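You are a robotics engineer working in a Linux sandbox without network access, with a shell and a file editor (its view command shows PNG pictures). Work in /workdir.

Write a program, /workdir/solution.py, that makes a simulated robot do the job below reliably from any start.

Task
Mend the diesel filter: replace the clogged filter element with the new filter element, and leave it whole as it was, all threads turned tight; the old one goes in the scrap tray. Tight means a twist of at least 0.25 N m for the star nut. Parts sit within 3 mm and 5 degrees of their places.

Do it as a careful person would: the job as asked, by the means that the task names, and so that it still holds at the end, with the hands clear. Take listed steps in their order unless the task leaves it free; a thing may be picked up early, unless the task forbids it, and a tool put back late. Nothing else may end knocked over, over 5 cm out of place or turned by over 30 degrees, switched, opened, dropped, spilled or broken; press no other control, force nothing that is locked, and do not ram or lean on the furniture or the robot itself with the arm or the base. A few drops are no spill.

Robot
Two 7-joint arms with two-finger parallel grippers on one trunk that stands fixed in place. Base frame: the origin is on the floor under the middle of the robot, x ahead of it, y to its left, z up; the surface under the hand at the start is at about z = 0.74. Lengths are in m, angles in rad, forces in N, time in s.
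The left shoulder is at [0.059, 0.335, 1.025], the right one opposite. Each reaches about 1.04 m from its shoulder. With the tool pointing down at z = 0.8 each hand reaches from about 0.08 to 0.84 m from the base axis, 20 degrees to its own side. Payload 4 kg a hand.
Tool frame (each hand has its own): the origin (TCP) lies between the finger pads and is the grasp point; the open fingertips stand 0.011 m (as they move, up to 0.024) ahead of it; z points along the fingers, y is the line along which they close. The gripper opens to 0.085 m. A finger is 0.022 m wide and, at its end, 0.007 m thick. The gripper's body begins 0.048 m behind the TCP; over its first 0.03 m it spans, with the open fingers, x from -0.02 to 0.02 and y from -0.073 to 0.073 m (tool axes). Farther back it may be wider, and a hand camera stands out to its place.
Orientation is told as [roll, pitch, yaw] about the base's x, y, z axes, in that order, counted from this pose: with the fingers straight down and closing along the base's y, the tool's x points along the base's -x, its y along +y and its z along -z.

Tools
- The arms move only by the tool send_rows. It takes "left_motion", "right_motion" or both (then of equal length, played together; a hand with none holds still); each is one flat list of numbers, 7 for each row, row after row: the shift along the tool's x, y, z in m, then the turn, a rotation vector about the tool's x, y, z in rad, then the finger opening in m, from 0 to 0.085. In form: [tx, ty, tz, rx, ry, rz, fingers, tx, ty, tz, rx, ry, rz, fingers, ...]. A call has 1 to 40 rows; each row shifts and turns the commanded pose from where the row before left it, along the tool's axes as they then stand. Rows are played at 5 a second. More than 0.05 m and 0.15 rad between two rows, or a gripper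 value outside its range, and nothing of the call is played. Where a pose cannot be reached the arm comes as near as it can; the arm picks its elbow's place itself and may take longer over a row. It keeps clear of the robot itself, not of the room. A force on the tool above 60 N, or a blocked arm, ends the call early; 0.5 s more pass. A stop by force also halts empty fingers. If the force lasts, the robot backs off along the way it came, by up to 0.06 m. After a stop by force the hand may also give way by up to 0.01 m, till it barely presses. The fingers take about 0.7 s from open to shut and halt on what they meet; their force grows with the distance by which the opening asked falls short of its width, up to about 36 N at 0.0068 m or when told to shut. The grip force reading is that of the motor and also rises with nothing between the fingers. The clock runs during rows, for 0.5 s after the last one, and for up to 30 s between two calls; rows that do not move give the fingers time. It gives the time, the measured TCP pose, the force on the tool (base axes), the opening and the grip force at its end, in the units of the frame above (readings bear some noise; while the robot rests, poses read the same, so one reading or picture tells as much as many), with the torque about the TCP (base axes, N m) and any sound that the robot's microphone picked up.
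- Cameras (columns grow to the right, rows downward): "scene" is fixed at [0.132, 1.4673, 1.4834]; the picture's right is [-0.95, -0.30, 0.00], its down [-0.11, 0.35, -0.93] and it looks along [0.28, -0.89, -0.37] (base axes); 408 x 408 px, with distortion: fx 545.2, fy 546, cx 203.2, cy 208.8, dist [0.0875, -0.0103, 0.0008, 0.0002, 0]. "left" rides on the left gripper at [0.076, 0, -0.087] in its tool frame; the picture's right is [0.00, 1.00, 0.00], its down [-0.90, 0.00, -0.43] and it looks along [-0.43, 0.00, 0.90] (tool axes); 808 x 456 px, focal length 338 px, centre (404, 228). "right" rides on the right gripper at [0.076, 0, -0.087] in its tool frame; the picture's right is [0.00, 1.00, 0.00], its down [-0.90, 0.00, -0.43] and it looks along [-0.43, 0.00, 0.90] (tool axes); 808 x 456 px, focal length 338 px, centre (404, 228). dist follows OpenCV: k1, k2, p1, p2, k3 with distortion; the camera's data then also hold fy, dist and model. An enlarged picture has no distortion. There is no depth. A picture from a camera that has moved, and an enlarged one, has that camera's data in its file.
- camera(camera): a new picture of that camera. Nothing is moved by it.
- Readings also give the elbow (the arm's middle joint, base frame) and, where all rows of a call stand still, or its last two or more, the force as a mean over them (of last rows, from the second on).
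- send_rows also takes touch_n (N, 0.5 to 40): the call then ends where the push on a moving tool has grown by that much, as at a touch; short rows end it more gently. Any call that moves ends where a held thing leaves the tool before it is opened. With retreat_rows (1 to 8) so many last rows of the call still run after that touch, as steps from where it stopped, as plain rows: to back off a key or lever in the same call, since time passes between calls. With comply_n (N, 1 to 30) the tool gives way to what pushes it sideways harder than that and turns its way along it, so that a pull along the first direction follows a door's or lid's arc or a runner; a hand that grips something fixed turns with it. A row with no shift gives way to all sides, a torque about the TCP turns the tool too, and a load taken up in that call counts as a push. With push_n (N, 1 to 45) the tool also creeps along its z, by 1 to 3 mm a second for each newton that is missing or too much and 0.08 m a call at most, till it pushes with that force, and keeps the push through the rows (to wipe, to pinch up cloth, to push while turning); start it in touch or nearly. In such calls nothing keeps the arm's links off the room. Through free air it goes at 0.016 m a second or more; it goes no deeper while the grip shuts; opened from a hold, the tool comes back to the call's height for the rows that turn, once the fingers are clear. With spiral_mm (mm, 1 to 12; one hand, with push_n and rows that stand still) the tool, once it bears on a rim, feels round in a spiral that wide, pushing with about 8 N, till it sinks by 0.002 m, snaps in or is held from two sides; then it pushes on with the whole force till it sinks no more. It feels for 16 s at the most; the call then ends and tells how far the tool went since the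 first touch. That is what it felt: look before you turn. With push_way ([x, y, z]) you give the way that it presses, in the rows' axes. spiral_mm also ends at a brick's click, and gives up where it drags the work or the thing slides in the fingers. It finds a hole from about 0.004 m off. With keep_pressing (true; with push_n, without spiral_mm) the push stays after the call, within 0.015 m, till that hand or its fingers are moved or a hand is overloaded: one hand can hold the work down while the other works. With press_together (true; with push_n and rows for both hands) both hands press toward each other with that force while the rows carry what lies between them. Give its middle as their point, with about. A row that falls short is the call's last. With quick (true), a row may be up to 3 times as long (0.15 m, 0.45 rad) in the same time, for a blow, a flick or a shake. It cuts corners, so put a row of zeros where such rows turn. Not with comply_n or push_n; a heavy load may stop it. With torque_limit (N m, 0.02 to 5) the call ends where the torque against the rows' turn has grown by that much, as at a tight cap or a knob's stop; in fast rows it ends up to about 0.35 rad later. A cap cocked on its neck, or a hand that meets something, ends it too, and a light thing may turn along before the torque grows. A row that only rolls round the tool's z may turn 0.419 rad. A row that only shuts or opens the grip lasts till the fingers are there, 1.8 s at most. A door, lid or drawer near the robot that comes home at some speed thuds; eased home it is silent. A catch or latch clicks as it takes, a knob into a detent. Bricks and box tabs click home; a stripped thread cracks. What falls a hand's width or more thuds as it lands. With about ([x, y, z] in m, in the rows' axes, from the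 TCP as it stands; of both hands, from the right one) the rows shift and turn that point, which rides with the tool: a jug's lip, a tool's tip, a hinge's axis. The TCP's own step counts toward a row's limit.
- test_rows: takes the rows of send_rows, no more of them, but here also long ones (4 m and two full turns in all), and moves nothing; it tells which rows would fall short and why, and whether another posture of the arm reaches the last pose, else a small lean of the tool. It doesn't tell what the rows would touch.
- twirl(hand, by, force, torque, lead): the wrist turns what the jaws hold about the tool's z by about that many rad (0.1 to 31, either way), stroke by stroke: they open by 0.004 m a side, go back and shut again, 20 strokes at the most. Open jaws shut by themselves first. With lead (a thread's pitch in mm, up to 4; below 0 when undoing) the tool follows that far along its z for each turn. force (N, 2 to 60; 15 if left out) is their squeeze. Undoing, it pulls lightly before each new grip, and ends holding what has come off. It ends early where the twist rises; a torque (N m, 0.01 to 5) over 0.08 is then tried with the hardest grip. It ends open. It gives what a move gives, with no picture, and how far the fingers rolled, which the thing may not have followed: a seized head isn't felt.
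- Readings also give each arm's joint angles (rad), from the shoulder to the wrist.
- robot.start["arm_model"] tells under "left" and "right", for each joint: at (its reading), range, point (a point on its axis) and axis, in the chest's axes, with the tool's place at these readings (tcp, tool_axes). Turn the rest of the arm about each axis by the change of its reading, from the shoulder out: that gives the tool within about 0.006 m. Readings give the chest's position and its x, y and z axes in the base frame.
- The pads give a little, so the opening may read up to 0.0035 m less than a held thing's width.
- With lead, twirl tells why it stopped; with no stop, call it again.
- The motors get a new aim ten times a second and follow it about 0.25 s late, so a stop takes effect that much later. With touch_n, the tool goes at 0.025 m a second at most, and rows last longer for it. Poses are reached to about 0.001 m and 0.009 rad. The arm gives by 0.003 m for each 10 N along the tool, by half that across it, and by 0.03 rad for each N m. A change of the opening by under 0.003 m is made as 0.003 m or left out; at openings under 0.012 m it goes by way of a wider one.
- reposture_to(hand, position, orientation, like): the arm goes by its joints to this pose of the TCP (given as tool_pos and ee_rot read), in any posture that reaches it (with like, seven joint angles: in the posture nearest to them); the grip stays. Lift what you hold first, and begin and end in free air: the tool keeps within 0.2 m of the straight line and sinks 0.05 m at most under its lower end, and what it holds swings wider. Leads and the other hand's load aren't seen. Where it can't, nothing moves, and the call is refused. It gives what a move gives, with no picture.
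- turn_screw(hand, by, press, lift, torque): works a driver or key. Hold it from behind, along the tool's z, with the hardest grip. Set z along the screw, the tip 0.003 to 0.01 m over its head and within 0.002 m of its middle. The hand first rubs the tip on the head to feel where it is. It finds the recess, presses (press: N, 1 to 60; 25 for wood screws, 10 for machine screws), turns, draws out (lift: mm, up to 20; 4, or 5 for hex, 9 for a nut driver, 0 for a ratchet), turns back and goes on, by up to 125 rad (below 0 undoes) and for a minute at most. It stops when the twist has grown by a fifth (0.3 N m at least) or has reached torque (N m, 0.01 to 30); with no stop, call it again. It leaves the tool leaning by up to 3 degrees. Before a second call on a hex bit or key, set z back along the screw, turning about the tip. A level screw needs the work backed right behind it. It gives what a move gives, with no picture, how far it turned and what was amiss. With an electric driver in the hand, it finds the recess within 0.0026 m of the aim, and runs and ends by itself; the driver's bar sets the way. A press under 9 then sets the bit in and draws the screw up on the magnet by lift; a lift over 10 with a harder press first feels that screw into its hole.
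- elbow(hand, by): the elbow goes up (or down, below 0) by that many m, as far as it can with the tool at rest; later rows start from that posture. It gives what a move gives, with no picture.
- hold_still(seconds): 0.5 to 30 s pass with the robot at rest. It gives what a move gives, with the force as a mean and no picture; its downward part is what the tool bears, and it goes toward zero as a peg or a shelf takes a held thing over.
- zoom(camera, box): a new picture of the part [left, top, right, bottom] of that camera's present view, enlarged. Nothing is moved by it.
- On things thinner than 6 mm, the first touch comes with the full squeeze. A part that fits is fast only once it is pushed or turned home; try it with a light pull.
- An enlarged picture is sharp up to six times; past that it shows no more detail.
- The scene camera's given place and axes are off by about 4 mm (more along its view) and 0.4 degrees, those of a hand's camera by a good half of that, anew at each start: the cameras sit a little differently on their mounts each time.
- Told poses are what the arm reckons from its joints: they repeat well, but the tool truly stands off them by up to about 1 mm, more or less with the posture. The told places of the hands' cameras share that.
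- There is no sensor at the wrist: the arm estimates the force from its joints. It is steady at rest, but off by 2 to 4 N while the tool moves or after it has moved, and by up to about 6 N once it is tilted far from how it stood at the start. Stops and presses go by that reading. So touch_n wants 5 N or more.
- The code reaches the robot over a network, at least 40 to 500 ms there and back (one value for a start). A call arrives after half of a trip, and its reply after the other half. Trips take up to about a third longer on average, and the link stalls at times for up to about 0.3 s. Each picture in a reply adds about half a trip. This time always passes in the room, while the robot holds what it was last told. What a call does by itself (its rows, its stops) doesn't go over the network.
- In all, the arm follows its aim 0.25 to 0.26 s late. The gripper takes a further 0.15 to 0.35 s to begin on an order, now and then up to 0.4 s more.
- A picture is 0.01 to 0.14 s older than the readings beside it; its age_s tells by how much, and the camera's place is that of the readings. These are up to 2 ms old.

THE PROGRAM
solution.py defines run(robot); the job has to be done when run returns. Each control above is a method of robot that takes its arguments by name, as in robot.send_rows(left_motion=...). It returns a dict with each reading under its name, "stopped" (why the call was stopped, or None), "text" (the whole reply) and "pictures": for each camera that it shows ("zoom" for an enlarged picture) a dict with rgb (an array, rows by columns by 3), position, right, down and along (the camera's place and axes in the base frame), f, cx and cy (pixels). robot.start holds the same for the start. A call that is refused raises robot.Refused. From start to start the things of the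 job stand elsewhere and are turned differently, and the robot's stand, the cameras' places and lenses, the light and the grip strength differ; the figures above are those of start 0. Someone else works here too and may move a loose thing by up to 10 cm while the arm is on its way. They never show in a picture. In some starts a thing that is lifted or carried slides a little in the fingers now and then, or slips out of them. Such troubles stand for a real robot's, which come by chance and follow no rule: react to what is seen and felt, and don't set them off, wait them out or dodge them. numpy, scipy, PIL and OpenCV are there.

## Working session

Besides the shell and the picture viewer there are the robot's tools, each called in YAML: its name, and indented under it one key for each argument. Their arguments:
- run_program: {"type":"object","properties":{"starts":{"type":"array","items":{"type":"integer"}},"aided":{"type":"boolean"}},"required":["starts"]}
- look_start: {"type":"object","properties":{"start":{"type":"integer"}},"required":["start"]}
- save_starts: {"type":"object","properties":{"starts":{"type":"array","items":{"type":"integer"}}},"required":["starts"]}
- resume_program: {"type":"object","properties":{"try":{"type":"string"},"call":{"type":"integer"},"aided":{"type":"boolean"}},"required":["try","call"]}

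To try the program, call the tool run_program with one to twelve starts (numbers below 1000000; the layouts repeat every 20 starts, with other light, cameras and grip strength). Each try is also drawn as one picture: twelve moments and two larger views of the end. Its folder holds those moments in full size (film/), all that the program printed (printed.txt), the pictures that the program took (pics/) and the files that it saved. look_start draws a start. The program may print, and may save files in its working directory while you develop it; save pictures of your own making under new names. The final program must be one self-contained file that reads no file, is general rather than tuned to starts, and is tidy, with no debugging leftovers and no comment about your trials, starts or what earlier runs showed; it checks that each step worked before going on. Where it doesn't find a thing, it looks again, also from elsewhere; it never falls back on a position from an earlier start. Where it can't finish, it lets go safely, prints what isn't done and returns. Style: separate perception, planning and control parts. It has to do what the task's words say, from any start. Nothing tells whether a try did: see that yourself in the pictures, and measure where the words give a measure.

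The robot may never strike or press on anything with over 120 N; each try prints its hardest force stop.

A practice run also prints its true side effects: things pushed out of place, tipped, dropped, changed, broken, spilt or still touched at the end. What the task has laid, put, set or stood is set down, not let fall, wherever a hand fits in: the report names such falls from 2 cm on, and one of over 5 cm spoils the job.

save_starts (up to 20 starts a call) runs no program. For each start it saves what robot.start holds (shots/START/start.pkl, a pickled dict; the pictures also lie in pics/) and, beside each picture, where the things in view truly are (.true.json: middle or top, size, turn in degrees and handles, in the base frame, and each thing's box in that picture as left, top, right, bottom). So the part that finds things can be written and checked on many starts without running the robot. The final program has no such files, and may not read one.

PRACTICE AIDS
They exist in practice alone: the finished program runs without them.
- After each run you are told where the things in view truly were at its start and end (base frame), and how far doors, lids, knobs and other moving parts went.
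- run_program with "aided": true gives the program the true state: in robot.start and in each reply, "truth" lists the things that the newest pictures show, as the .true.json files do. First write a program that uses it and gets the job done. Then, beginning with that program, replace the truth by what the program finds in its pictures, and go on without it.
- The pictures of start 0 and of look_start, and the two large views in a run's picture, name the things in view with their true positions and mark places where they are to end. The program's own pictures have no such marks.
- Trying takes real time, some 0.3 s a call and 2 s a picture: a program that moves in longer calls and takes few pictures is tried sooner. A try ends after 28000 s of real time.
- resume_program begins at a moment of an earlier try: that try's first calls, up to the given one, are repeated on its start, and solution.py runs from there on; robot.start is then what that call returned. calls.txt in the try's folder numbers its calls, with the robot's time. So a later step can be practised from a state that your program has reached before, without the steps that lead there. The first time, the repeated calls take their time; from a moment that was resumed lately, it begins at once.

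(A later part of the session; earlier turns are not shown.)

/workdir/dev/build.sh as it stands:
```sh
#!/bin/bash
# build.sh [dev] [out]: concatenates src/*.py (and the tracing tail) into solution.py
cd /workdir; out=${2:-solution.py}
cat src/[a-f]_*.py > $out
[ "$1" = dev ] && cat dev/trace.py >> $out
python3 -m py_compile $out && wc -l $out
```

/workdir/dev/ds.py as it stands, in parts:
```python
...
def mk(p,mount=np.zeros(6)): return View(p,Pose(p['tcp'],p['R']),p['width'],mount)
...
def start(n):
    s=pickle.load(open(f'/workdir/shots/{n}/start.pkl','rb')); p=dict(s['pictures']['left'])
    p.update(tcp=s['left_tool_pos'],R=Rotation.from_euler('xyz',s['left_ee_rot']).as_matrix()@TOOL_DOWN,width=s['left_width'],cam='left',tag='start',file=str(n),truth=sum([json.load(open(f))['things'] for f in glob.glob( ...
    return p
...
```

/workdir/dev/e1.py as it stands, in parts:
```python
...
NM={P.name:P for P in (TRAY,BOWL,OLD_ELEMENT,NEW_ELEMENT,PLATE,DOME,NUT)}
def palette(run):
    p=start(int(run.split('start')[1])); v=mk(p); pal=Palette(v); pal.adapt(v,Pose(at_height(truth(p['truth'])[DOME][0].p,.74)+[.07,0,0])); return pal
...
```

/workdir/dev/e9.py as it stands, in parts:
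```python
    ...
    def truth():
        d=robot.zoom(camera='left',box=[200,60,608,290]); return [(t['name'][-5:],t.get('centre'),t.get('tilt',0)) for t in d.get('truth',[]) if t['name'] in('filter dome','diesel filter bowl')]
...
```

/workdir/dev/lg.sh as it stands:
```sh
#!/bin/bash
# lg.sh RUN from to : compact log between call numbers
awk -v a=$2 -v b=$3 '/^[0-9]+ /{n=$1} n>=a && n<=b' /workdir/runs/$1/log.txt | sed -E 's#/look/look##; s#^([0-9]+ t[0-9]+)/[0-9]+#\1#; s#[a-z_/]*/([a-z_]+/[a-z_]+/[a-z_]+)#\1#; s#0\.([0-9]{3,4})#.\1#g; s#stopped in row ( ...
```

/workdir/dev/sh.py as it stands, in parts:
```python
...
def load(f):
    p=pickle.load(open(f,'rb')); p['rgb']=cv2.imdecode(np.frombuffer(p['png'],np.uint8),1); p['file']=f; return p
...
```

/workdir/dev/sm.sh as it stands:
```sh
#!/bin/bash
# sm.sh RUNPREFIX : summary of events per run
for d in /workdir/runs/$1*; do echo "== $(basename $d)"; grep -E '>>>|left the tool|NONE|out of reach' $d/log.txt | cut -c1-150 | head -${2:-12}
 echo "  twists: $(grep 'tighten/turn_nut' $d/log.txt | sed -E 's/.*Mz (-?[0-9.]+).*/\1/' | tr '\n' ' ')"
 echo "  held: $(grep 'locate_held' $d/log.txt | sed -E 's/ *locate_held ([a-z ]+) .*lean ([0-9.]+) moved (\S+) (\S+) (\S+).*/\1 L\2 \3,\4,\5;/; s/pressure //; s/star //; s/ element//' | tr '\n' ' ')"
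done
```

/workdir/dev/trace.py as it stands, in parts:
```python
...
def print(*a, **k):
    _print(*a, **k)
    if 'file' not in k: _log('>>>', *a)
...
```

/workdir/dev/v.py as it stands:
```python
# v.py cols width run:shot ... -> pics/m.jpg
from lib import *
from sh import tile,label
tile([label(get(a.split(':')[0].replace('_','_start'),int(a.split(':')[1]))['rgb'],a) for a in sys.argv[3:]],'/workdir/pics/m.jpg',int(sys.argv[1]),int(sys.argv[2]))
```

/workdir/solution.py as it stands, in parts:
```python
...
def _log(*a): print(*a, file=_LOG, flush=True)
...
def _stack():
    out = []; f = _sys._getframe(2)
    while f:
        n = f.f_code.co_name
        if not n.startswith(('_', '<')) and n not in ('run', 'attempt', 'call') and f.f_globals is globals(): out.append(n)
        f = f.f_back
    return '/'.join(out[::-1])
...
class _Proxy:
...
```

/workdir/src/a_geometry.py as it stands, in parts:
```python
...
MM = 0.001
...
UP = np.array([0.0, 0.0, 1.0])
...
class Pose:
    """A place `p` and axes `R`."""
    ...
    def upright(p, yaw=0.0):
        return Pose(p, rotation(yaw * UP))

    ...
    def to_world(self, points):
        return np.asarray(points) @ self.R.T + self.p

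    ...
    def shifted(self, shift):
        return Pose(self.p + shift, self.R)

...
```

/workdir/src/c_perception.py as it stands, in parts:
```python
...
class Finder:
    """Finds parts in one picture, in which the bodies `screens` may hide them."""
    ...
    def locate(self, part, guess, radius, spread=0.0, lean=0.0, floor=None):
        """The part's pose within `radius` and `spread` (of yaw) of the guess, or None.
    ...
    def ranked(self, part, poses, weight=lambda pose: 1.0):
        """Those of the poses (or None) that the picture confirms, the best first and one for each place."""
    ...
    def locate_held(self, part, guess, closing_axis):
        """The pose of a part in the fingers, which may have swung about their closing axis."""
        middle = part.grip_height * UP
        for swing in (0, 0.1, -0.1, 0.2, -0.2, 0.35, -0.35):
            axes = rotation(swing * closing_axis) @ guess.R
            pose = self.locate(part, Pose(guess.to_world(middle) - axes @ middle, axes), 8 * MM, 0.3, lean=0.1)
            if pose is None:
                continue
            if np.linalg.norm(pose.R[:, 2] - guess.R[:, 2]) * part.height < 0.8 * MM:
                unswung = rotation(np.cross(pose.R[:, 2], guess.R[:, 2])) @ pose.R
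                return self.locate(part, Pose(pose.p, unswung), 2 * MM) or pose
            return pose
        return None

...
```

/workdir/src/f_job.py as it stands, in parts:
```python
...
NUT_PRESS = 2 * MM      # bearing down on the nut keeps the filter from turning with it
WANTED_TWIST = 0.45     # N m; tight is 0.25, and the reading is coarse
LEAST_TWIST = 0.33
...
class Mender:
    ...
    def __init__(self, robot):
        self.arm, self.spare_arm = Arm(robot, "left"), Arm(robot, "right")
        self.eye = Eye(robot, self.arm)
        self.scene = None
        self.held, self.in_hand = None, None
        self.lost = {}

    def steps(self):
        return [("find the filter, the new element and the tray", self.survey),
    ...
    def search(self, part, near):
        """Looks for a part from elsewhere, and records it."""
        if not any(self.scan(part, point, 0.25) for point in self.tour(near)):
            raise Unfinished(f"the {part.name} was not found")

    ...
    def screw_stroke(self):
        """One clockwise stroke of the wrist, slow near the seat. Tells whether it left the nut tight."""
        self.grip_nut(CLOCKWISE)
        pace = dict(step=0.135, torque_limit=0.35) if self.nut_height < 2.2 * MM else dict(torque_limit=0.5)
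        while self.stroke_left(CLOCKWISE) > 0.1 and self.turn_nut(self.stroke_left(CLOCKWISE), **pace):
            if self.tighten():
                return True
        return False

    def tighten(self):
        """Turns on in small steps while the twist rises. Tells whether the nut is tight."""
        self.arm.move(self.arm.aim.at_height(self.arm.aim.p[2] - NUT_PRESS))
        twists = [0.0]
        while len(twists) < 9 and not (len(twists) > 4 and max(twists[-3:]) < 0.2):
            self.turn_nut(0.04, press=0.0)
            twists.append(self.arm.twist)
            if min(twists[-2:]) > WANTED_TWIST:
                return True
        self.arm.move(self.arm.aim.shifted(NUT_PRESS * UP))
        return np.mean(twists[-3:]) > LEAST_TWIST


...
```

run_program:
  starts: [31,29,42,44,47,48,50,53,54,56,57,58]
  aided: true

```text
start 31: the program ran to its end; ended at 525 s after 247 calls; force stops 0; side effects: none; picture: runs/027_start31/film.png
truly, at the start (base frame, m): new filter element middle [0.569, 0.234, 0.792], turned 86.0 degrees; filter dome middle [0.635, 0.07, 0.863], turned -90.0 degrees; star nut middle [0.635, 0.069, 0.918], turned -90.0 degrees; filter scrap top [0.635, -0.195, 0.756], turned -90.0 degrees
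truly, at the end (base frame, m): filter dome middle [0.635, 0.069, 0.863], turned -91.0 degrees; star nut middle [0.635, 0.07, 0.918], turned 45.0 degrees; clogged filter element middle [0.64, -0.193, 0.796], turned -107.0 degrees; filter scrap top [0.635, -0.195, 0.756], turned -90.0 degrees; scrap tray middle [0.635, -0.195, 0.767], turned -90.0 degrees; diesel filter bowl middle [0.634, 0.069, 0.834], turned -90.0 degrees; filter job board middle [0.705, 0.07, 0.746], turned -90.0 degrees
The filter is mended.

start 29: the program ran to its end; ended at 595 s after 262 calls; force stops 0; side effects: none; picture: runs/027_start29/film.png
truly, at the start (base frame, m): new filter element middle [0.544, 0.329, 0.792], turned -35.0 degrees; filter dome middle [0.585, 0.07, 0.863], turned -90.0 degrees; star nut middle [0.585, 0.069, 0.918], turned -90.0 degrees; filter scrap top [0.585, -0.195, 0.756], turned -90.0 degrees; diesel filter bowl middle [0.585, 0.07, 0.834], turned -90.0 degrees
truly, at the end (base frame, m): filter dome middle [0.586, 0.068, 0.863], turned -94.0 degrees; star nut middle [0.586, 0.069, 0.918], turned 48.0 degrees; clogged filter element middle [0.579, -0.188, 0.796], turned -109.0 degrees; filter scrap top [0.585, -0.195, 0.756], turned -90.0 degrees; scrap tray middle [0.585, -0.195, 0.767], turned -90.0 degrees; diesel filter bowl middle [0.586, 0.069, 0.834], turned -90.0 degrees; filter job board middle [0.655, 0.07, 0.746], turned -90.0 degrees
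Trying again: the dome isn't between the fingers.
The filter is mended.

start 42: the program ran to its end; ended at 599 s after 244 calls; force stops 0; side effects: none; picture: runs/027_start42/film.png
truly, at the start (base frame, m): new filter element middle [0.466, 0.283, 0.792], turned -145.0 degrees; filter dome middle [0.535, 0.02, 0.863], turned -90.0 degrees; star nut middle [0.535, 0.019, 0.918], turned -90.0 degrees; filter scrap top [0.535, -0.245, 0.756], turned -90.0 degrees; diesel filter bowl middle [0.535, 0.02, 0.834], turned -90.0 degrees; scrap tray middle [0.535, -0.245, 0.767], turned -90.0 degrees; filter job board middle [0.605, 0.02, 0.746], turned -90.0 degrees
truly, at the end (base frame, m): filter dome middle [0.535, 0.018, 0.863], turned -90.0 degrees; star nut middle [0.535, 0.019, 0.918], turned 38.0 degrees; clogged filter element middle [0.541, -0.243, 0.796], turned -106.0 degrees; filter scrap top [0.535, -0.245, 0.756], turned -90.0 degrees; scrap tray middle [0.535, -0.245, 0.767], turned -90.0 degrees; diesel filter bowl middle [0.535, 0.018, 0.834], turned -90.0 degrees; filter job board middle [0.605, 0.02, 0.746], turned -90.0 degrees
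The filter is mended.

start 44: the program ran to its end; ended at 532 s after 247 calls; force stops 0; side effects: none; picture: runs/027_start44/film.png
truly, at the start (base frame, m): new filter element middle [0.58, 0.223, 0.792], turned 7.0 degrees; filter dome middle [0.635, 0.02, 0.863], turned -90.0 degrees; star nut middle [0.635, 0.02, 0.918], turned -90.0 degrees; filter scrap top [0.635, -0.245, 0.756], turned -90.0 degrees; diesel filter bowl middle [0.635, 0.02, 0.834], turned -90.0 degrees; scrap tray middle [0.635, -0.245, 0.767], turned -90.0 degrees
truly, at the end (base frame, m): filter dome middle [0.636, 0.021, 0.863], turned -91.0 degrees; star nut middle [0.637, 0.021, 0.918], turned 44.0 degrees; clogged filter element middle [0.642, -0.239, 0.796], turned -106.0 degrees; filter scrap top [0.636, -0.245, 0.756], turned -90.0 degrees; diesel filter bowl middle [0.636, 0.021, 0.834], turned -90.0 degrees; scrap tray middle [0.636, -0.245, 0.767], turned -90.0 degrees; filter job board middle [0.706, 0.02, 0.746], turned -90.0 degrees
The filter is mended.

start 47: the program ran to its end; ended at 560 s after 252 calls; force stops 0; side effects: none; picture: runs/027_start47/film.png
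truly, at the start (base frame, m): new filter element middle [0.609, 0.276, 0.792], turned -80.0 degrees; filter dome middle [0.635, 0.12, 0.863], turned -90.0 degrees; star nut middle [0.635, 0.119, 0.918], turned -90.0 degrees; filter scrap top [0.635, -0.145, 0.756], turned -90.0 degrees
truly, at the end (base frame, m): filter dome middle [0.635, 0.119, 0.863], turned -95.0 degrees; star nut middle [0.636, 0.12, 0.918], turned 55.0 degrees; clogged filter element middle [0.641, -0.145, 0.796], turned -110.0 degrees; filter scrap top [0.635, -0.145, 0.756], turned -90.0 degrees; scrap tray middle [0.635, -0.145, 0.767], turned -90.0 degrees; diesel filter bowl middle [0.635, 0.119, 0.834], turned -90.0 degrees; filter job board middle [0.705, 0.12, 0.746], turned -90.0 degrees
Trying again: a part slipped out of the fingers.
The filter is mended.

start 48: the program ran to its end; ended at 494 s after 249 calls; force stops 0; side effects: none; picture: runs/027_start48/film.png
truly, at the start (base frame, m): new filter element middle [0.515, 0.293, 0.792], turned -23.0 degrees; filter dome middle [0.535, 0.07, 0.863], turned -90.0 degrees; star nut middle [0.535, 0.07, 0.918], turned -90.0 degrees; filter scrap top [0.535, -0.195, 0.756], turned -90.0 degrees
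truly, at the end (base frame, m): filter dome middle [0.535, 0.071, 0.863], turned -90.0 degrees; star nut middle [0.535, 0.072, 0.918], turned 38.0 degrees; clogged filter element middle [0.536, -0.192, 0.796], turned -109.0 degrees; filter scrap top [0.535, -0.194, 0.756], turned -90.0 degrees; scrap tray middle [0.535, -0.194, 0.767], turned -90.0 degrees; diesel filter bowl middle [0.535, 0.071, 0.834], turned -90.0 degrees; filter job board middle [0.605, 0.071, 0.746], turned -90.0 degrees
The filter is mended.

start 50: the program ran to its end; ended at 491 s after 248 calls; force stops 0; side effects: none; picture: runs/027_start50/film.png
truly, at the start (base frame, m): new filter element middle [0.497, 0.217, 0.792], turned -88.0 degrees; filter dome middle [0.585, 0.07, 0.863], turned -90.0 degrees; star nut middle [0.585, 0.069, 0.918], turned -90.0 degrees; filter scrap top [0.585, -0.195, 0.756], turned -90.0 degrees; scrap tray middle [0.585, -0.195, 0.767], turned -90.0 degrees; diesel filter bowl middle [0.585, 0.07, 0.834], turned -90.0 degrees; filter job board middle [0.655, 0.07, 0.746], turned -90.0 degrees
truly, at the end (base frame, m): filter dome middle [0.584, 0.072, 0.863], turned -90.0 degrees; star nut middle [0.585, 0.072, 0.918], turned 47.0 degrees; clogged filter element middle [0.589, -0.186, 0.796], turned -108.0 degrees; filter scrap top [0.585, -0.195, 0.756], turned -90.0 degrees; scrap tray middle [0.585, -0.195, 0.767], turned -90.0 degrees; diesel filter bowl middle [0.584, 0.072, 0.834], turned -90.0 degrees; filter job board middle [0.655, 0.07, 0.746], turned -90.0 degrees
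The filter is mended.

start 53: the program ran to its end; ended at 549 s after 248 calls; force stops 0; side effects: none; picture: runs/027_start53/film.png
truly, at the start (base frame, m): new filter element middle [0.501, 0.063, 0.792], turned -48.0 degrees; filter dome middle [0.535, -0.08, 0.863], turned -90.0 degrees; star nut middle [0.535, -0.08, 0.918], turned -90.0 degrees; filter scrap top [0.535, -0.345, 0.756], turned -90.0 degrees; diesel filter bowl middle [0.535, -0.08, 0.834], turned -90.0 degrees; filter job board middle [0.605, -0.08, 0.746], turned -90.0 degrees
truly, at the end (base frame, m): filter dome middle [0.533, -0.079, 0.863], turned -87.0 degrees; star nut middle [0.534, -0.079, 0.918], turned 26.0 degrees; clogged filter element middle [0.535, -0.335, 0.796], turned -105.0 degrees; filter scrap top [0.535, -0.345, 0.756], turned -90.0 degrees; diesel filter bowl middle [0.534, -0.079, 0.834], turned -91.0 degrees; scrap tray middle [0.535, -0.345, 0.767], turned -90.0 degrees; filter job board middle [0.605, -0.08, 0.746], turned -90.0 degrees
The filter is mended.

start 54: the program ran to its end; ended at 559 s after 249 calls; force stops 0; side effects: none; picture: runs/027_start54/film.png
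truly, at the start (base frame, m): new filter element middle [0.588, 0.256, 0.792], turned 107.0 degrees; filter dome middle [0.585, -0.03, 0.863], turned -90.0 degrees; star nut middle [0.585, -0.03, 0.918], turned -90.0 degrees; filter scrap top [0.585, -0.295, 0.756], turned -90.0 degrees; diesel filter bowl middle [0.585, -0.03, 0.834], turned -90.0 degrees; scrap tray middle [0.585, -0.295, 0.767], turned -90.0 degrees
truly, at the end (base frame, m): filter dome middle [0.589, -0.03, 0.863], turned -91.0 degrees; star nut middle [0.589, -0.03, 0.918], turned 36.0 degrees; clogged filter element middle [0.59, -0.288, 0.796], turned -105.0 degrees; filter scrap top [0.585, -0.295, 0.756], turned -90.0 degrees; diesel filter bowl middle [0.589, -0.031, 0.834], turned -92.0 degrees; scrap tray middle [0.585, -0.295, 0.767], turned -90.0 degrees; filter job board middle [0.655, -0.03, 0.746], turned -90.0 degrees
The filter is mended.

start 56: the program ran to its end; ended at 529 s after 247 calls; force stops 0; side effects: none; picture: runs/027_start56/film.png
truly, at the start (base frame, m): new filter element middle [0.543, 0.237, 0.792], turned 156.0 degrees; filter dome middle [0.585, 0.02, 0.863], turned -90.0 degrees; star nut middle [0.585, 0.02, 0.918], turned -90.0 degrees; filter scrap top [0.585, -0.245, 0.756], turned -90.0 degrees; scrap tray middle [0.585, -0.245, 0.767], turned -90.0 degrees; diesel filter bowl middle [0.585, 0.02, 0.834], turned -90.0 degrees
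truly, at the end (base frame, m): filter dome middle [0.585, 0.022, 0.863], turned -90.0 degrees; star nut middle [0.585, 0.022, 0.918], turned 40.0 degrees; clogged filter element middle [0.592, -0.246, 0.796], turned -106.0 degrees; filter scrap top [0.585, -0.245, 0.756], turned -90.0 degrees; diesel filter bowl middle [0.585, 0.021, 0.834], turned -90.0 degrees; scrap tray middle [0.585, -0.245, 0.767], turned -90.0 degrees; filter job board middle [0.655, 0.02, 0.746], turned -90.0 degrees
The filter is mended.

start 57: the program ran to its end; ended at 483 s after 245 calls; force stops 0; side effects: none; picture: runs/027_start57/film.png
truly, at the start (base frame, m): new filter element middle [0.473, 0.338, 0.792], turned -75.0 degrees; filter dome middle [0.535, 0.07, 0.863], turned -90.0 degrees; star nut middle [0.535, 0.07, 0.918], turned -90.0 degrees; filter scrap top [0.535, -0.195, 0.756], turned -90.0 degrees; scrap tray middle [0.535, -0.195, 0.767], turned -90.0 degrees; diesel filter bowl middle [0.535, 0.07, 0.834], turned -90.0 degrees; filter job board middle [0.605, 0.07, 0.746], turned -90.0 degrees
truly, at the end (base frame, m): filter dome middle [0.534, 0.07, 0.863], turned -92.0 degrees; star nut middle [0.535, 0.07, 0.918], turned 44.0 degrees; clogged filter element middle [0.522, -0.186, 0.796], turned -97.0 degrees; filter scrap top [0.541, -0.195, 0.756], turned -91.0 degrees; scrap tray middle [0.541, -0.195, 0.767], turned -91.0 degrees; diesel filter bowl middle [0.534, 0.07, 0.834], turned -90.0 degrees; filter job board middle [0.605, 0.07, 0.746], turned -90.0 degrees
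The filter is mended.

start 58: the program ran to its end; ended at 501 s after 247 calls; force stops 0; side effects: none; picture: runs/027_start58/film.png
truly, at the start (base frame, m): new filter element middle [0.589, 0.23, 0.792], turned 152.0 degrees; filter dome middle [0.585, 0.07, 0.863], turned -90.0 degrees; star nut middle [0.585, 0.069, 0.918], turned -90.0 degrees; filter scrap top [0.585, -0.195, 0.756], turned -90.0 degrees; diesel filter bowl middle [0.585, 0.07, 0.834], turned -90.0 degrees
truly, at the end (base frame, m): filter dome middle [0.584, 0.069, 0.863], turned -90.0 degrees; star nut middle [0.585, 0.069, 0.918], turned 42.0 degrees; clogged filter element middle [0.585, -0.194, 0.796], turned -109.0 degrees; filter scrap top [0.585, -0.196, 0.756], turned -90.0 degrees; scrap tray middle [0.585, -0.196, 0.767], turned -90.0 degrees; diesel filter bowl middle [0.585, 0.069, 0.834], turned -90.0 degrees; filter job board middle [0.655, 0.069, 0.746], turned -90.0 degrees
The filter is mended.
```

```bash
cd /workdir; mkdir -p dev/old4; cp src/*.py dev/old4; dev/sm.sh 027 4 | cut -c1-200 | grep -v 'is mended' | grep -v held: | tr '\n' ' ' | sed 's/== /\n/g'; echo; n=$(grep -m1 'scrap/.*carry' runs/027_start57/log.txt | cut -d' ' -f1); dev/lg.sh 027_start57 $n $((n+12)) 170
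```

```text
027_start29       locate star nut 0.2s NONE near 0.5854 0.0687 0.9060        locate dome 0.1s NONE near 0.4259 0.1979 0.7411  >>> Trying again: the dome isn't between the fingers.       locate dome 0.1s NONE near 0.4259 0.1979 0.7411    twists: 0.58 0.54  
027_start31       locate star nut 0.2s NONE near 0.6346 0.0699 0.9060    twists: 0.56 0.7  
027_start42   twists: 0.48 0.58  
027_start44   twists: 0.68 0.72  
027_start47 135 t309/578 put_on/lower_to_seat/lower_to/feel 40 {'touch_n': 6.0} p 0.6327 0.1208 0.9665 r 0.007 -0.012 2.789 F -0.8 1.3 2.0 Mz 0.02 w 0.0429 j7 0.1 >>> Trying again: a part slipped out of the fingers.   twists: 0.47 0.48  
027_start48   twists: 0.31 0.38 0.53 0.43 0.53 0.61  
027_start50   twists: 0.58 0.54  
027_start53       locate clogged element 0.1s NONE near 0.5240 -0.3338 0.8008        locate clogged element 0.0s NONE near 0.5171 -0.3304 0.8012        locate clogged element 0.0s NONE near 0.5309 -0.3372 0.8012        locate clogged element 0.0s NONE near 0.5103 -0.3269 0.8024    twists: 0.76 0.86  
027_start54   twists: 0.45 0.53 0.52  
027_start56   twists: 0.59 0.67  
027_start57   twists: 0.52 0.57  
027_start58   twists: 0.48 0.43 0.6 0.66  
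110 t232 carry/travel/move 11  p .5270 -.1874 .8798 r -.005 -.553 -.331 F -2.0 0.6 0.1 Mz -0.03 w .0561 j7 2.311
111 zoom #29 scrap/sight/glance
  T clogged element .527 -.187 .802 -109.0 0
  locate scrap tray 0.5s .5333 -.1953 .7518 yaw -0.1 lean 0.0 moved -0.3 0.2 -0.5 m 31 err -1.7 -0.3 -4.2
112 zoom #30 set_down/sight_held/look
  T clogged element .527 -.187 .803 -109.0 0
  locate clogged element 0.1s .5257 -.1880 .8027 yaw -18.9 lean 0.3 moved -0.7 -0.4 0.6 m 69 err -1.3 -1.0 -0.3
  locate clogged element 0.0s .5258 -.1880 .8027 yaw -18.9 lean 0.3 moved 0.1 -0.0 0.1 m 68 err -1.2 -1.0 -0.3
  locate_held clogged element 0.1s .5258 -.1880 .8027 yaw -18.9 lean 0.3 moved -0.7 -0.4 0.6 m 68 err -1.2 -1.0 -0.3
113 t234 carry/travel/move 2  p .5282 -.1870 .8811 r -.005 -.553 -.331 F -1.7 0.5 0.4 Mz -0.05 w .0561 j7 2.314
114 t238 set_down/lower_to/feel 16 {'touch_n': 6.0} p .5280 -.1877 .8330 r -.005 -.553 -.331 F -0.7 -0.5 1.5 Mz 0.13 w .0561 j7 2.262 STOP15 touch
115 t239 set_down/release/set_fingers 1  p .5278 -.1867 .8334 r -.005 -.553 -.331 F -0.7 -0.5 1.6 Mz 0.06 w .0781 j7 2.26
116 t241 scrap/set_down/move 5  p .4983 -.1764 .8845 r -.005 -.553 -.331 F -1.3 0.1 1.1 Mz -0.09 w .0781 j7 2.241
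117 zoom #31 is_scrapped/sight/glance
  T clogged element .528 -.187 .756 -109.0 0
  locate clogged element 0.2s .5264 -.1873 .7552 yaw -18.9 lean 0.0 moved -0.4 1.0 -0.7 m 96 err -1.6 -0.3 -0.8
118 t248 sight_stud/travel/move 31  p .5357 .0703 1.0120 r 2.627 F -1.3 -0.6 0.0 Mz -0.03 w .0781 j7 .337
119 zoom #32 start_on_stud/sight_stud/sight_filter
  locate filter bowl 0.2s .5339 .0690 .7526 yaw -0.0 lean 0.0 moved -0.3 -0.6 0.6 m 180 err -1.1 -1.0 0.6
120 t251 hover_over/travel/move 11  p .4730 .3381 .9764 r 3.140 F -1.8 0.2 -1.2 Mz -0.02 w .0781 j7 .414
121 zoom #33 hover_over/sight/glance
  locate new element 0.1s .4719 .3372 .7524 yaw -0.0 lean 0.0 moved 0.5 0.2 0.6 m 91 err -1.1 -0.8 0.4
122 t253 grasp/travel/move 6  p .4735 .3382 .8684 r -3.136 F -2.4 0.8 0.5 Mz 0.1 w .0781 j7 .555
```

```bash
cd /workdir; grep -n -B1 -E 'T (scrap|clogged)' runs/027_start57/log.txt | tail -12 | cut -c1-140; n=$(grep -m1 'scrap/.*carry' runs/027_start53/log.txt | cut -d' ' -f1); dev/lg.sh 027_start53 $n $((n+6)) 170 | cut -c1-150 | awk '!/NONE/ || c++<1'; dev/lg.sh 027_start47 128 146 170 | cut -c1-165
```

```text
174-112 zoom #30 scrap/set_down/sight_held/look
175:      T clogged element 0.527 -0.187 0.803 -109.0 0
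--
183-117 zoom #31 scrap/is_scrapped/sight/glance/look/look
184:      T clogged element 0.528 -0.187 0.756 -109.0 0
--
233-      T spring 0.536 0.069 0.931 -90.0 0
234:      T clogged element 0.522 -0.187 0.756 -97.0 0
235:      T scrap tray 0.541 -0.195 0.756 -91.0 0
--
365-      T star nut 0.534 0.07 0.906 -157.0 0
366:      T clogged element 0.522 -0.186 0.756 -97.0 0
112 t264 carry/travel/move 11  p .5238 -.3334 .8774 r -.004 -.545 -.463 F -0.5 -2.6 -3.3 Mz 0.33 w .0548 j7 2.377
113 zoom #29 scrap/sight/glance
  T clogged element .524 -.334 .794 -105.0 1
  locate scrap tray 0.4s .5450 -.3438 .7514 yaw -0.0 lean 0.0 moved 12.1 -1.5 -1.7 m 28 err 10.0 1.2 -4.6
114 zoom #30 set_down/sight_held/look
  locate clogged element 0.1s NONE near .5240 -.3338 .8008 
115 t267 carry/travel/move 2  p .5358 -.3336 .8767 r -.003 -.545 -.454 F -1.6 -2.3 -3.5 Mz 0.39 w .0548 j7 2.391
116 t270 set_down/lower_to/feel 15 {'touch_n': 6.0} p .5364 -.3345 .8385 r -.002 -.545 -.454 F -0.9 -1.4 -2.7 Mz 0.24 w .0548 j7 2.358 STOP12 touch
117 t272 set_down/release/set_fingers 1  p .5364 -.3345 .8385 r -.002 -.543 -.454 F -0.7 -1.8 -2.7 Mz 0.23 w .0785 j7 2.358
118 t273 scrap/set_down/move 4  p .5080 -.3209 .8907 r -.002 -.545 -.454 F -1.4 -0.5 -2.5 Mz 0.26 w .0785 j7 2.334
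128 t297 grasp/shut_on/set_fingers 1  p .6069 .2757 .8372 r 3.037 F -1.1 -0.2 3.1 Mz -0.14 w .0556 j7 .272
129 t299 start_on_stud/pick/move 4  p .6073 .2760 .8571 r 3.037 F -0.1 -1.1 1.3 Mz -0.11 w .0556 j7 .262
130 t302 carry/travel/move 10  p .6327 .1206 1.0124 r .002 -.017 2.789 F 0.2 0.6 0.8 Mz -0.03 w .0556 j7 .143
131 zoom #35 enter_stud/sight_held/look
  T new element .634 0.12 .927 -94.0 1
  locate new element 0.1s .6344 .1199 .9271 yaw -14.2 lean 0.8 moved 0.1 0.0 0.0 m 68 err 0.4 -0.1 0.1
  locate_held new element 0.1s .6344 .1199 .9271 yaw -14.2 lean 0.8 moved 0.1 0.0 0.0 m 68 err 0.4 -0.1 0.1
132 t304 carry/travel/move 2  p .6331 .1208 1.0071 r .007 -.011 2.791 F 1.1 -0.3 2.2 Mz -0.08 w .0556 j7 .148
133 t306 enter_stud/lower_to/feel 9 {'touch_n': 5.0} p .6332 .1210 .9899 r .007 -.012 2.789 F 0.0 -2.4 1.2 Mz -0.07 w .0556 j7 .155
134 camera #36 put_on/start_on_stud/filter_in_place
  T new element .635 0.12 .905 -94.0 0
  share blue 0.82 0.77
135 t309 lower_to_seat/lower_to/feel 40 {'touch_n': 6.0} p .6327 .1208 .9665 r .007 -.012 2.789 F -0.8 1.3 2.0 Mz 0.02 w .0429 j7 .162 heard: thud STOP8 the held thi
>>> Trying again: a part slipped out of the fingers.
136 t311 regroup/set_fingers 1  p .6328 .1204 .9661 r .007 -.012 2.789 F -0.4 0.7 0.8 Mz -0.04 w .0848 j7 .162
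137 t313 regroup/wait hold_still {'seconds': 1.0} p .6328 .1204 .9661 r .007 -.012 2.789 F -0.4 0.6 0.5 Mz -0.03 w .0848 j7 .162
138 t314 regroup/rise_to/move 2  p .6323 .1203 .9702 r .007 -.012 2.789 F 0.1 0.6 -0.2 Mz -0.13 w .0848 j7 .161
139 t316 tour/travel/move 5  p .6342 .1200 1.0802 r 2.787 F -0.3 1.4 2.0 Mz -0.05 w .0848 j7 .101
140 camera #37 regroup/search/scan
  T new element .635 0.12 .778 -109.0 0
  locate new element 0.2s .6370 .1202 .7777 yaw -0.0 lean 0.0 moved 2.3 0.7 14.7 m 52 err 2.0 0.2 -0.3
  locate new element 0.1s .6373 .1201 .7801 yaw -0.0 lean 0.0 moved 1.3 0.8 2.1 m 58 err 2.3 0.1 2.1
  locate new element 0.0s .6375 .1200 .7814 yaw -0.0 lean 0.0 moved 1.5 0.7 -4.1 m 60 err 2.5 0.0 3.4
  locate new element 0.0s .6384 .1197 .7897 yaw -0.0 lean 0.0 moved 2.4 0.4 -3.3 m 54 err 3.4 -0.3 11.7
  locate new element 0.0s .6395 .1179 .7971 yaw -0.0 lean 0.0 moved 3.6 -1.4 -3.4 m 40 err 4.5 -2.1 19.1
  locate new element 0.0s .6403 .1175 .8031 yaw -0.0 lean 0.0 moved 4.3 -1.8 -4.9 m 30 err 5.3 -2.5 25.1
  locate new element 0.0s .6417 .1162 .8155 yaw -0.0 lean 0.0 moved 5.7 -3.1 -0.0 m 25 err 6.7 -3.8 37.5
  locate new element 0.0s .6415 .1165 .8189 yaw -0.0 lean 0.0 moved 5.5 -2.8 -4.1 m 25 err 6.5 -3.5 40.9
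  locate new element 0.0s .6379 .1198 .8365 yaw -0.0 lean 0.0 moved 1.9 0.5 -1.5 m 25 err 2.9 -0.2 58.5
141 zoom #38 regroup/search/scan
  locate new element 0.1s .6365 .1201 .7785 yaw -0.0 lean 0.0 moved -1.0 0.1 15.5 m 45 err 1.5 0.1 0.5
  locate new element 0.0s .6367 .1201 .7793 yaw -0.0 lean 0.0 moved -0.8 0.1 -2.1 m 48 err 1.7 0.1 1.3
  locate new element 0.0s .6366 .1201 .7791 yaw -0.0 lean 0.0 moved 0.6 0.8 1.1 m 48 err 1.6 0.1 1.1
  locate new element 0.0s .6367 .1201 .7795 yaw -0.0 lean 0.0 moved 0.8 0.8 -6.0 m 51 err 1.7 0.1 1.5
  locate new element 0.0s .6377 .1197 .7891 yaw -0.0 lean 0.0 moved 1.7 0.3 -3.9 m 26 err 2.7 -0.3 11.1
142 zoom #39 regroup/sight/glance
  locate star nut 0.1s .4965 .1191 .7418 yaw -95.7 lean 0.0 moved 1.6 -0.3 0.9 m 60 err 1.5 -0.9 1.8
143 t322 sight_stud/travel/move 6  p .6355 .1192 .9500 r 2.787 F -1.0 -0.4 3.1 Mz 0.16 w .0848 j7 .164
144 zoom #40 start_on_stud/sight_stud/sight_filter
  locate filter bowl 0.2s .6362 .1196 .7524 yaw 0.0 lean 0.0 moved 0.2 0.3 0.4 m 142 err 1.2 -0.4 0.4
145 t325 hover_over/travel/move 9  p .4963 .0303 .9755 r 2.538 F -0.6 -0.8 1.0 Mz -0.12 w .0848 j7 .145
146 t326 approach/hover_over/set_fingers 1  p .4966 .0306 .9754 r 2.538 F -0.5 -0.9 1.0 Mz -0.12 w .0689 j7 .145
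```

```bash
cd /workdir; cat > dev/tw.py <<'E'
import re,sys,glob
for d in sorted(sum([glob.glob(f'/workdir/runs/{a}*') for a in sys.argv[1:]],[])):
    L=open(d+'/log.txt').read().split('\n'); held=None; fin=None; bowl=[]; free=[]; tw=[]; rel=None; on=False; fz=[]; first=None
    for i,l in enumerate(L):
        if 'fasten/start_on_stud/enter_stud/sight_held' in l: on=True; held=None
        m=re.match(r' +T star nut \S+ \S+ (\S+) (\S+)',l)
        if m and on:
            if held is None: held=float(m[2])
            fin=float(m[2])
        m=re.match(r' +T filter bowl \S+ \S+ \S+ (\S+)',l)
        if m: bowl=(bowl if on else [])+[float(m[1])]
        m=re.search(r' F \S+ \S+ (\S+) Mz (\S+)',l)
        if m and 'screw_stroke/turn_nut' in l: free.append(m[2]+'*'*('stopped' in l))
        if m and 'tighten/turn_nut' in l: tw.append(m[2])
        if m and 'fasten/release' in l: rel=m[2]
    if held is not None: print(d.split('/')[-1].replace('start',''),'past %.0f'%((held-fin+(bowl[-1]-bowl[0])+180)%360-180),'bowl %.0f'%(bowl[-1]-bowl[0]),'| free',*free[-4:],'| tw',*tw,'| rel',rel)
E
python3 dev/tw.py 022 023 027
```

```text
022_1 past 17 bowl 0 | free 0.09 0.2 0.18 -0.03* | tw 0.33 0.2 0.47 0.78 | rel 0.27
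022_3 past 17 bowl 0 | free -0.04 -0.09 -0.04 -0.33* | tw 0.34 0.57 0.62 | rel -0.01
022_4 past 19 bowl 0 | free -0.01 0.01 0.01 -0.18* | tw 0.17 0.32 0.48 0.6 | rel -0.22
022_6 past 21 bowl 0 | free 0.03 -0.08 0.12 -0.08* | tw 0.31 0.25 0.32 0.18 0.27 0.33 0.65 0.56 | rel -0.03
023_20 past 17 bowl 0 | free 0.31 0.04 0.17 -0.28* | tw 0.31 0.49 0.57 | rel 0.21
023_25 past 20 bowl 0 | free 0.0 -0.12 0.02 -0.1* | tw 0.33 0.33 0.57 0.7 | rel -0.13
023_28 past 16 bowl 0 | free 0.01 0.18 0.13 -0.16* | tw 0.34 0.44 0.37 0.4 0.59 0.68 | rel 0.04
023_29 past 19 bowl 0 | free 0.14 0.05 0.13 -0.32* | tw 0.68 0.81 | rel 0.13
023_30 past 17 bowl 0 | free 0.1 0.08 0.09 0.06* | tw 0.17 0.66 0.7 | rel 0.08
023_32 past 20 bowl 0 | free -0.06 -0.09 0.03 -0.22* | tw 0.1 0.17 0.26 0.25 0.38 0.58 0.66 | rel 0.01
023_33 past 18 bowl 0 | free 0.03 0.18 0.18 -0.26* | tw 0.59 0.44 0.67 0.79 | rel 0.13
023_35 past 21 bowl 1 | free 0.21 0.36 0.33 -0.27* | tw 0.79 0.97 | rel 0.19
023_36 past 24 bowl 0 | free -0.29 -0.27 -0.15 -0.33* | tw 0.07 0.3 0.51 0.3 0.41 0.55 0.57 | rel -0.16
023_37 past 11 bowl 0 | free -0.02 0.11 0.16 0.13* | tw 0.56 0.5 | rel 0.1
023_39 past 17 bowl 0 | free 0.1 0.28 0.04 -0.32* | tw 0.3 0.62 0.73 | rel 0.05
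027_29 past 14 bowl 0 | free 0.07 0.07 0.0 -0.15* | tw 0.58 0.54 | rel 0.17
027_31 past 18 bowl 0 | free -0.07 0.06 -0.1 -0.44* | tw 0.56 0.7 | rel 0.05
027_42 past 16 bowl 0 | free 0.08 0.04 0.14 -0.34* | tw 0.48 0.58 | rel 0.1
027_44 past 16 bowl 0 | free 0.18 0.08 0.15 -0.37* | tw 0.68 0.72 | rel 0.04
027_47 past 13 bowl 0 | free 0.05 0.04 0.07 0.06* | tw 0.47 0.48 | rel -0.08
027_48 past 21 bowl 0 | free 0.08 0.05 0.12 -0.22* | tw 0.31 0.38 0.53 0.43 0.53 0.61 | rel 0.0
027_50 past 14 bowl 0 | free 0.14 0.05 0.11 0.04* | tw 0.58 0.54 | rel 0.02
027_53 past 19 bowl -1 | free 0.34 0.25 0.35 -0.41* | tw 0.76 0.86 | rel 0.18
027_54 past 16 bowl -2 | free 0.02 0.0 0.12 -0.22* | tw 0.45 0.53 0.52 | rel 0.08
027_56 past 18 bowl 0 | free 0.0 0.01 0.0 -0.23* | tw 0.59 0.67 | rel 0.04
027_57 past 15 bowl 0 | free 0.11 -0.03 0.06 -0.45* | tw 0.52 0.57 | rel -0.01
027_58 past 18 bowl 0 | free 0.25 0.02 0.13 -0.01* | tw 0.48 0.43 0.6 0.66 | rel 0.04
```

```bash
cd /workdir; python3 - <<'E'
def sub(f,a,b,n=1):
    s=open(f).read(); assert s.count(a)==n,(f,a,s.count(a)); open(f,'w').write(s.replace(a,b))
f='src/f_job.py'; c='src/c_perception.py'
sub(c,'''which may have swung about their closing axis."""''','''which may have slid down or swung about their closing axis."""''')
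sub(c,'''            pose = self.locate(part, Pose(guess.to_world(middle) - axes @ middle, axes), 8 * MM, 0.3, lean=0.1)
            if pose is None:
                continue
''','''            swung = Pose(guess.to_world(middle) - axes @ middle, axes)
            found = [self.locate(part, swung.shifted(-slide * MM * UP), 8 * MM, 0.3, lean=0.1) for slide in (0, 5, 10)]
            found = self.ranked(part, found, lambda pose: np.exp(-abs(pose.p[2] - guess.p[2]) / (60 * MM)))
            if not found:
                continue
            pose = found[0]
''')
sub(f,'''WANTED_TWIST = 0.45     # N m; tight is 0.25, and the reading is coarse''','''WANTED_TWIST = 0.5      # N m; tight is 0.25, and the reading is coarse''')
sub(f,'''        self.lost = {}
''','''        self.lost = {}
        self.idle_twists = [0.0]    # what the arm reads after turning a nut that runs freely
''')
sub(f,'''            if self.tighten():
                return True
        return False
''','''            if self.tighten():
                return True
        self.idle_twists.append(self.arm.twist)
        return False
''')
sub(f,'''        twists = [0.0]
        while''','''        idle, twists = max(np.median(self.idle_twists), 0.0), [0.0]
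        while''')
sub(f,"twists.append(self.arm.twist)\n            if min","twists.append(self.arm.twist - idle)\n            if min")
E
cat > dev/e4.py <<'E'
# replay of the looks at held parts, with the guess as logged and with it 7 mm too high
from e1 import *
def job(run):
    pal=palette(run); out=[]; L=open(f'/workdir/runs/{run}/log.txt').read().split('\n'); n=None
    for l in L:
        m=re.match(r'\d+ (zoom|camera) #(\d+) (\S+)',l)
        if m: n=int(m[2])
        m=re.match(r' +locate_held (.+?) [\d.]+s (?:NONE near (\S+) (\S+) (\S+)|(\S+) (\S+) (\S+) yaw (\S+) .* moved (\S+) (\S+) (\S+))',l)
        if not m: continue
        P=NM[m[1]]; g=np.array([float(x) for x in m.groups()[1:4]]) if m[2] else np.array([float(x) for x in m.groups()[4:7]])-np.array([float(x) for x in m.groups()[8:]])*1e-3
        p=get(run,n); t=truth(p['truth']); F=Finder(mk(p,p['mount']),pal)
        if P not in t: continue
        R=[F.locate_held(P,Pose.upright(g+dz*UP,np.radians(float(m[8] or 0))),p['R'][:,1]) for dz in (0,.007)]
        out.append((P.name,f'{run}:{n}',[None if q is None else (q.p-t[P][0].p)*1e3 for q in R]))
    return out
if __name__=='__main__':
    runs=sorted(r for r in os.listdir('/workdir/runs') if r[:3] in sys.argv[1].split(','))
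    with mp.Pool(2) as pool: R=sum(pool.map(job,runs,1),[])
    for name in NM:
        X=[r for r in R if r[0]==name]
        for k in (0,1):
            E=np.array([r[2][k] for r in X if r[2][k] is not None])
            if len(E): print(name,f'{len(E)}/{len(X)} rms',np.sqrt((E**2).mean(0)).round(1),'max',abs(E).max(0).round(1),end=' | ' if k==0 else '\n')
E
cd dev; time python3 e4.py 027,022
```

```text
clogged element 16/16 rms [1.  1.  0.3] max [1.9 2.2 0.7] | clogged element 15/16 rms [1.1 1.1 0.5] max [1.9 2.2 1.7]
new element 16/16 rms [1.1 0.9 0.4] max [2.1 1.5 0.9] | new element 16/16 rms [1.1 0.9 0.4] max [2.1 1.5 0.9]
pressure plate 32/32 rms [0.9 1.1 0.6] max [2.4 2.5 2. ] | pressure plate 32/32 rms [0.9 1.  0.7] max [2.2 2.2 3.2]
dome 32/32 rms [0.9 1.  0.4] max [1.7 2.2 0.8] | dome 32/32 rms [0.9 1.  0.4] max [1.7 2.2 0.8]
star nut 32/32 rms [1.  1.2 0.5] max [1.9 2.7 1.5] | star nut 32/32 rms [1.  1.2 0.5] max [1.9 2.7 1.5]
real	0m32.750s
user	1m1.425s
sys	0m0.538s
```

```bash
cd /workdir; cat > dev/inject.py <<'E'

# ---- practice only: lets go of one part in mid-carry, to exercise the recovery ----
_getattr0 = _Proxy.__getattr__
def _getattr1(s, name):
    call = _getattr0(s, name)
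    if name != 'send_rows': return call
    def _send(**kw):
        m = kw.get('left_motion'); st = _stack(); M = _M[0]
        key = tuple(np.round(s.start['left_tool_pos'], 2).tolist())
        if m and len(m) >= 35 and 'carry/travel' in st and key in _DROPS and M.held is not None:
            word, phase, share = _DROPS[key]
            if word in M.held.name and phase in st:
                del _DROPS[key]
                rows = np.reshape(m, (-1, 7)); j = max(int(len(rows) * share) - 2, 0); rows = rows[:j + 4].copy()
                rows[j:, 6] = min(M.arm.width + .01, .085); _log('INJECT', M.held.name, j)
                call(left_motion=rows.ravel().tolist())
                d = dict(call(left_motion=[0] * 6 + [0.0])); d['stopped'] = 'the held thing left the tool'
                return d
        return call(**kw)
    return _send
_Proxy.__getattr__ = _getattr1
E
cat > dev/mkinj.py <<'E'
# mkinj.py start:word:phase:share ... -> builds solution.py with injected drops
import sys,pickle,os,numpy as np
D={}
for a in sys.argv[1:]:
    n,w,ph,sh=a.split(':'); s=pickle.load(open(f'/workdir/shots/{int(n)%20}/start.pkl','rb')); k=tuple(np.round(s['left_tool_pos'],2).tolist()); assert k not in D; D[k]=(w,ph,float(sh))
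os.system('/workdir/dev/build.sh dev'); open('/workdir/solution.py','a').write(open('/workdir/dev/inject.py').read()+f'_DROPS = {D}\n')
E
python3 -c "
import pickle,numpy as np
for n in (0,20,40,60,5,25,65): print(n,pickle.load(open(f'/workdir/shots/{n}/start.pkl','rb'))['left_tool_pos'])"
python3 dev/mkinj.py 60:nut:park:.4 61:nut:stud:.8 62:plate:park:.4 63:plate:stud:.6 64:clogged:scrap:.35 65:clogged:scrap:.7 66:new:stud:.6 67:dome:stud:.7 68:nut:park:.25 69:plate:park:.2 70:nut:stud:.5 71:plate:stud:.9
```

```text
0 [0.4699, 0.2732, 1.0908]
20 [0.3466, 0.1464, 1.1713]
40 [0.3465, 0.1452, 1.1922]
60 [0.4191, 0.1901, 1.097]
5 [0.4161, 0.1955, 1.1654]
25 [0.4049, 0.2177, 1.0891]
65 [0.4036, 0.2191, 1.1518]
1850 solution.py
```

```bash
cd /workdir; sed -i 's/{int(n)%20}/{n}/' dev/mkinj.py; python3 dev/mkinj.py 60:nut:park:.4 61:nut:stud:.8 62:plate:park:.4 63:plate:stud:.6 64:clogged:scrap:.35 65:clogged:scrap:.7 66:new:stud:.6 67:dome:stud:.7 68:nut:park:.25 69:plate:park:.2 70:nut:stud:.5 71:plate:stud:.9; tail -1 solution.py | cut -c1-150
```

```text
_DROPS = {(0.47, 0.27, 1.09): ('nut', 'park', 0.4), (0.35, 0.14, 1.17): ('nut', 'stud', 0.8), (0.41, 0.22, 1.15): ('plate', 'park', 0.4), (0.36, 0.12,Traceback (most recent call last):
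  File "/workdir/dev/mkinj.py", line 5, in <module>
    n,w,ph,sh=a.split(':'); s=pickle.load(open(f'/workdir/shots/{n}/start.pkl','rb')); k=tuple(np.round(s['left_tool_pos'],2).tolist()); assert k not in D; D[k]=(w,ph,float(sh))
                                                                                                                                                ^^^^^^^^^^
AssertionError
```

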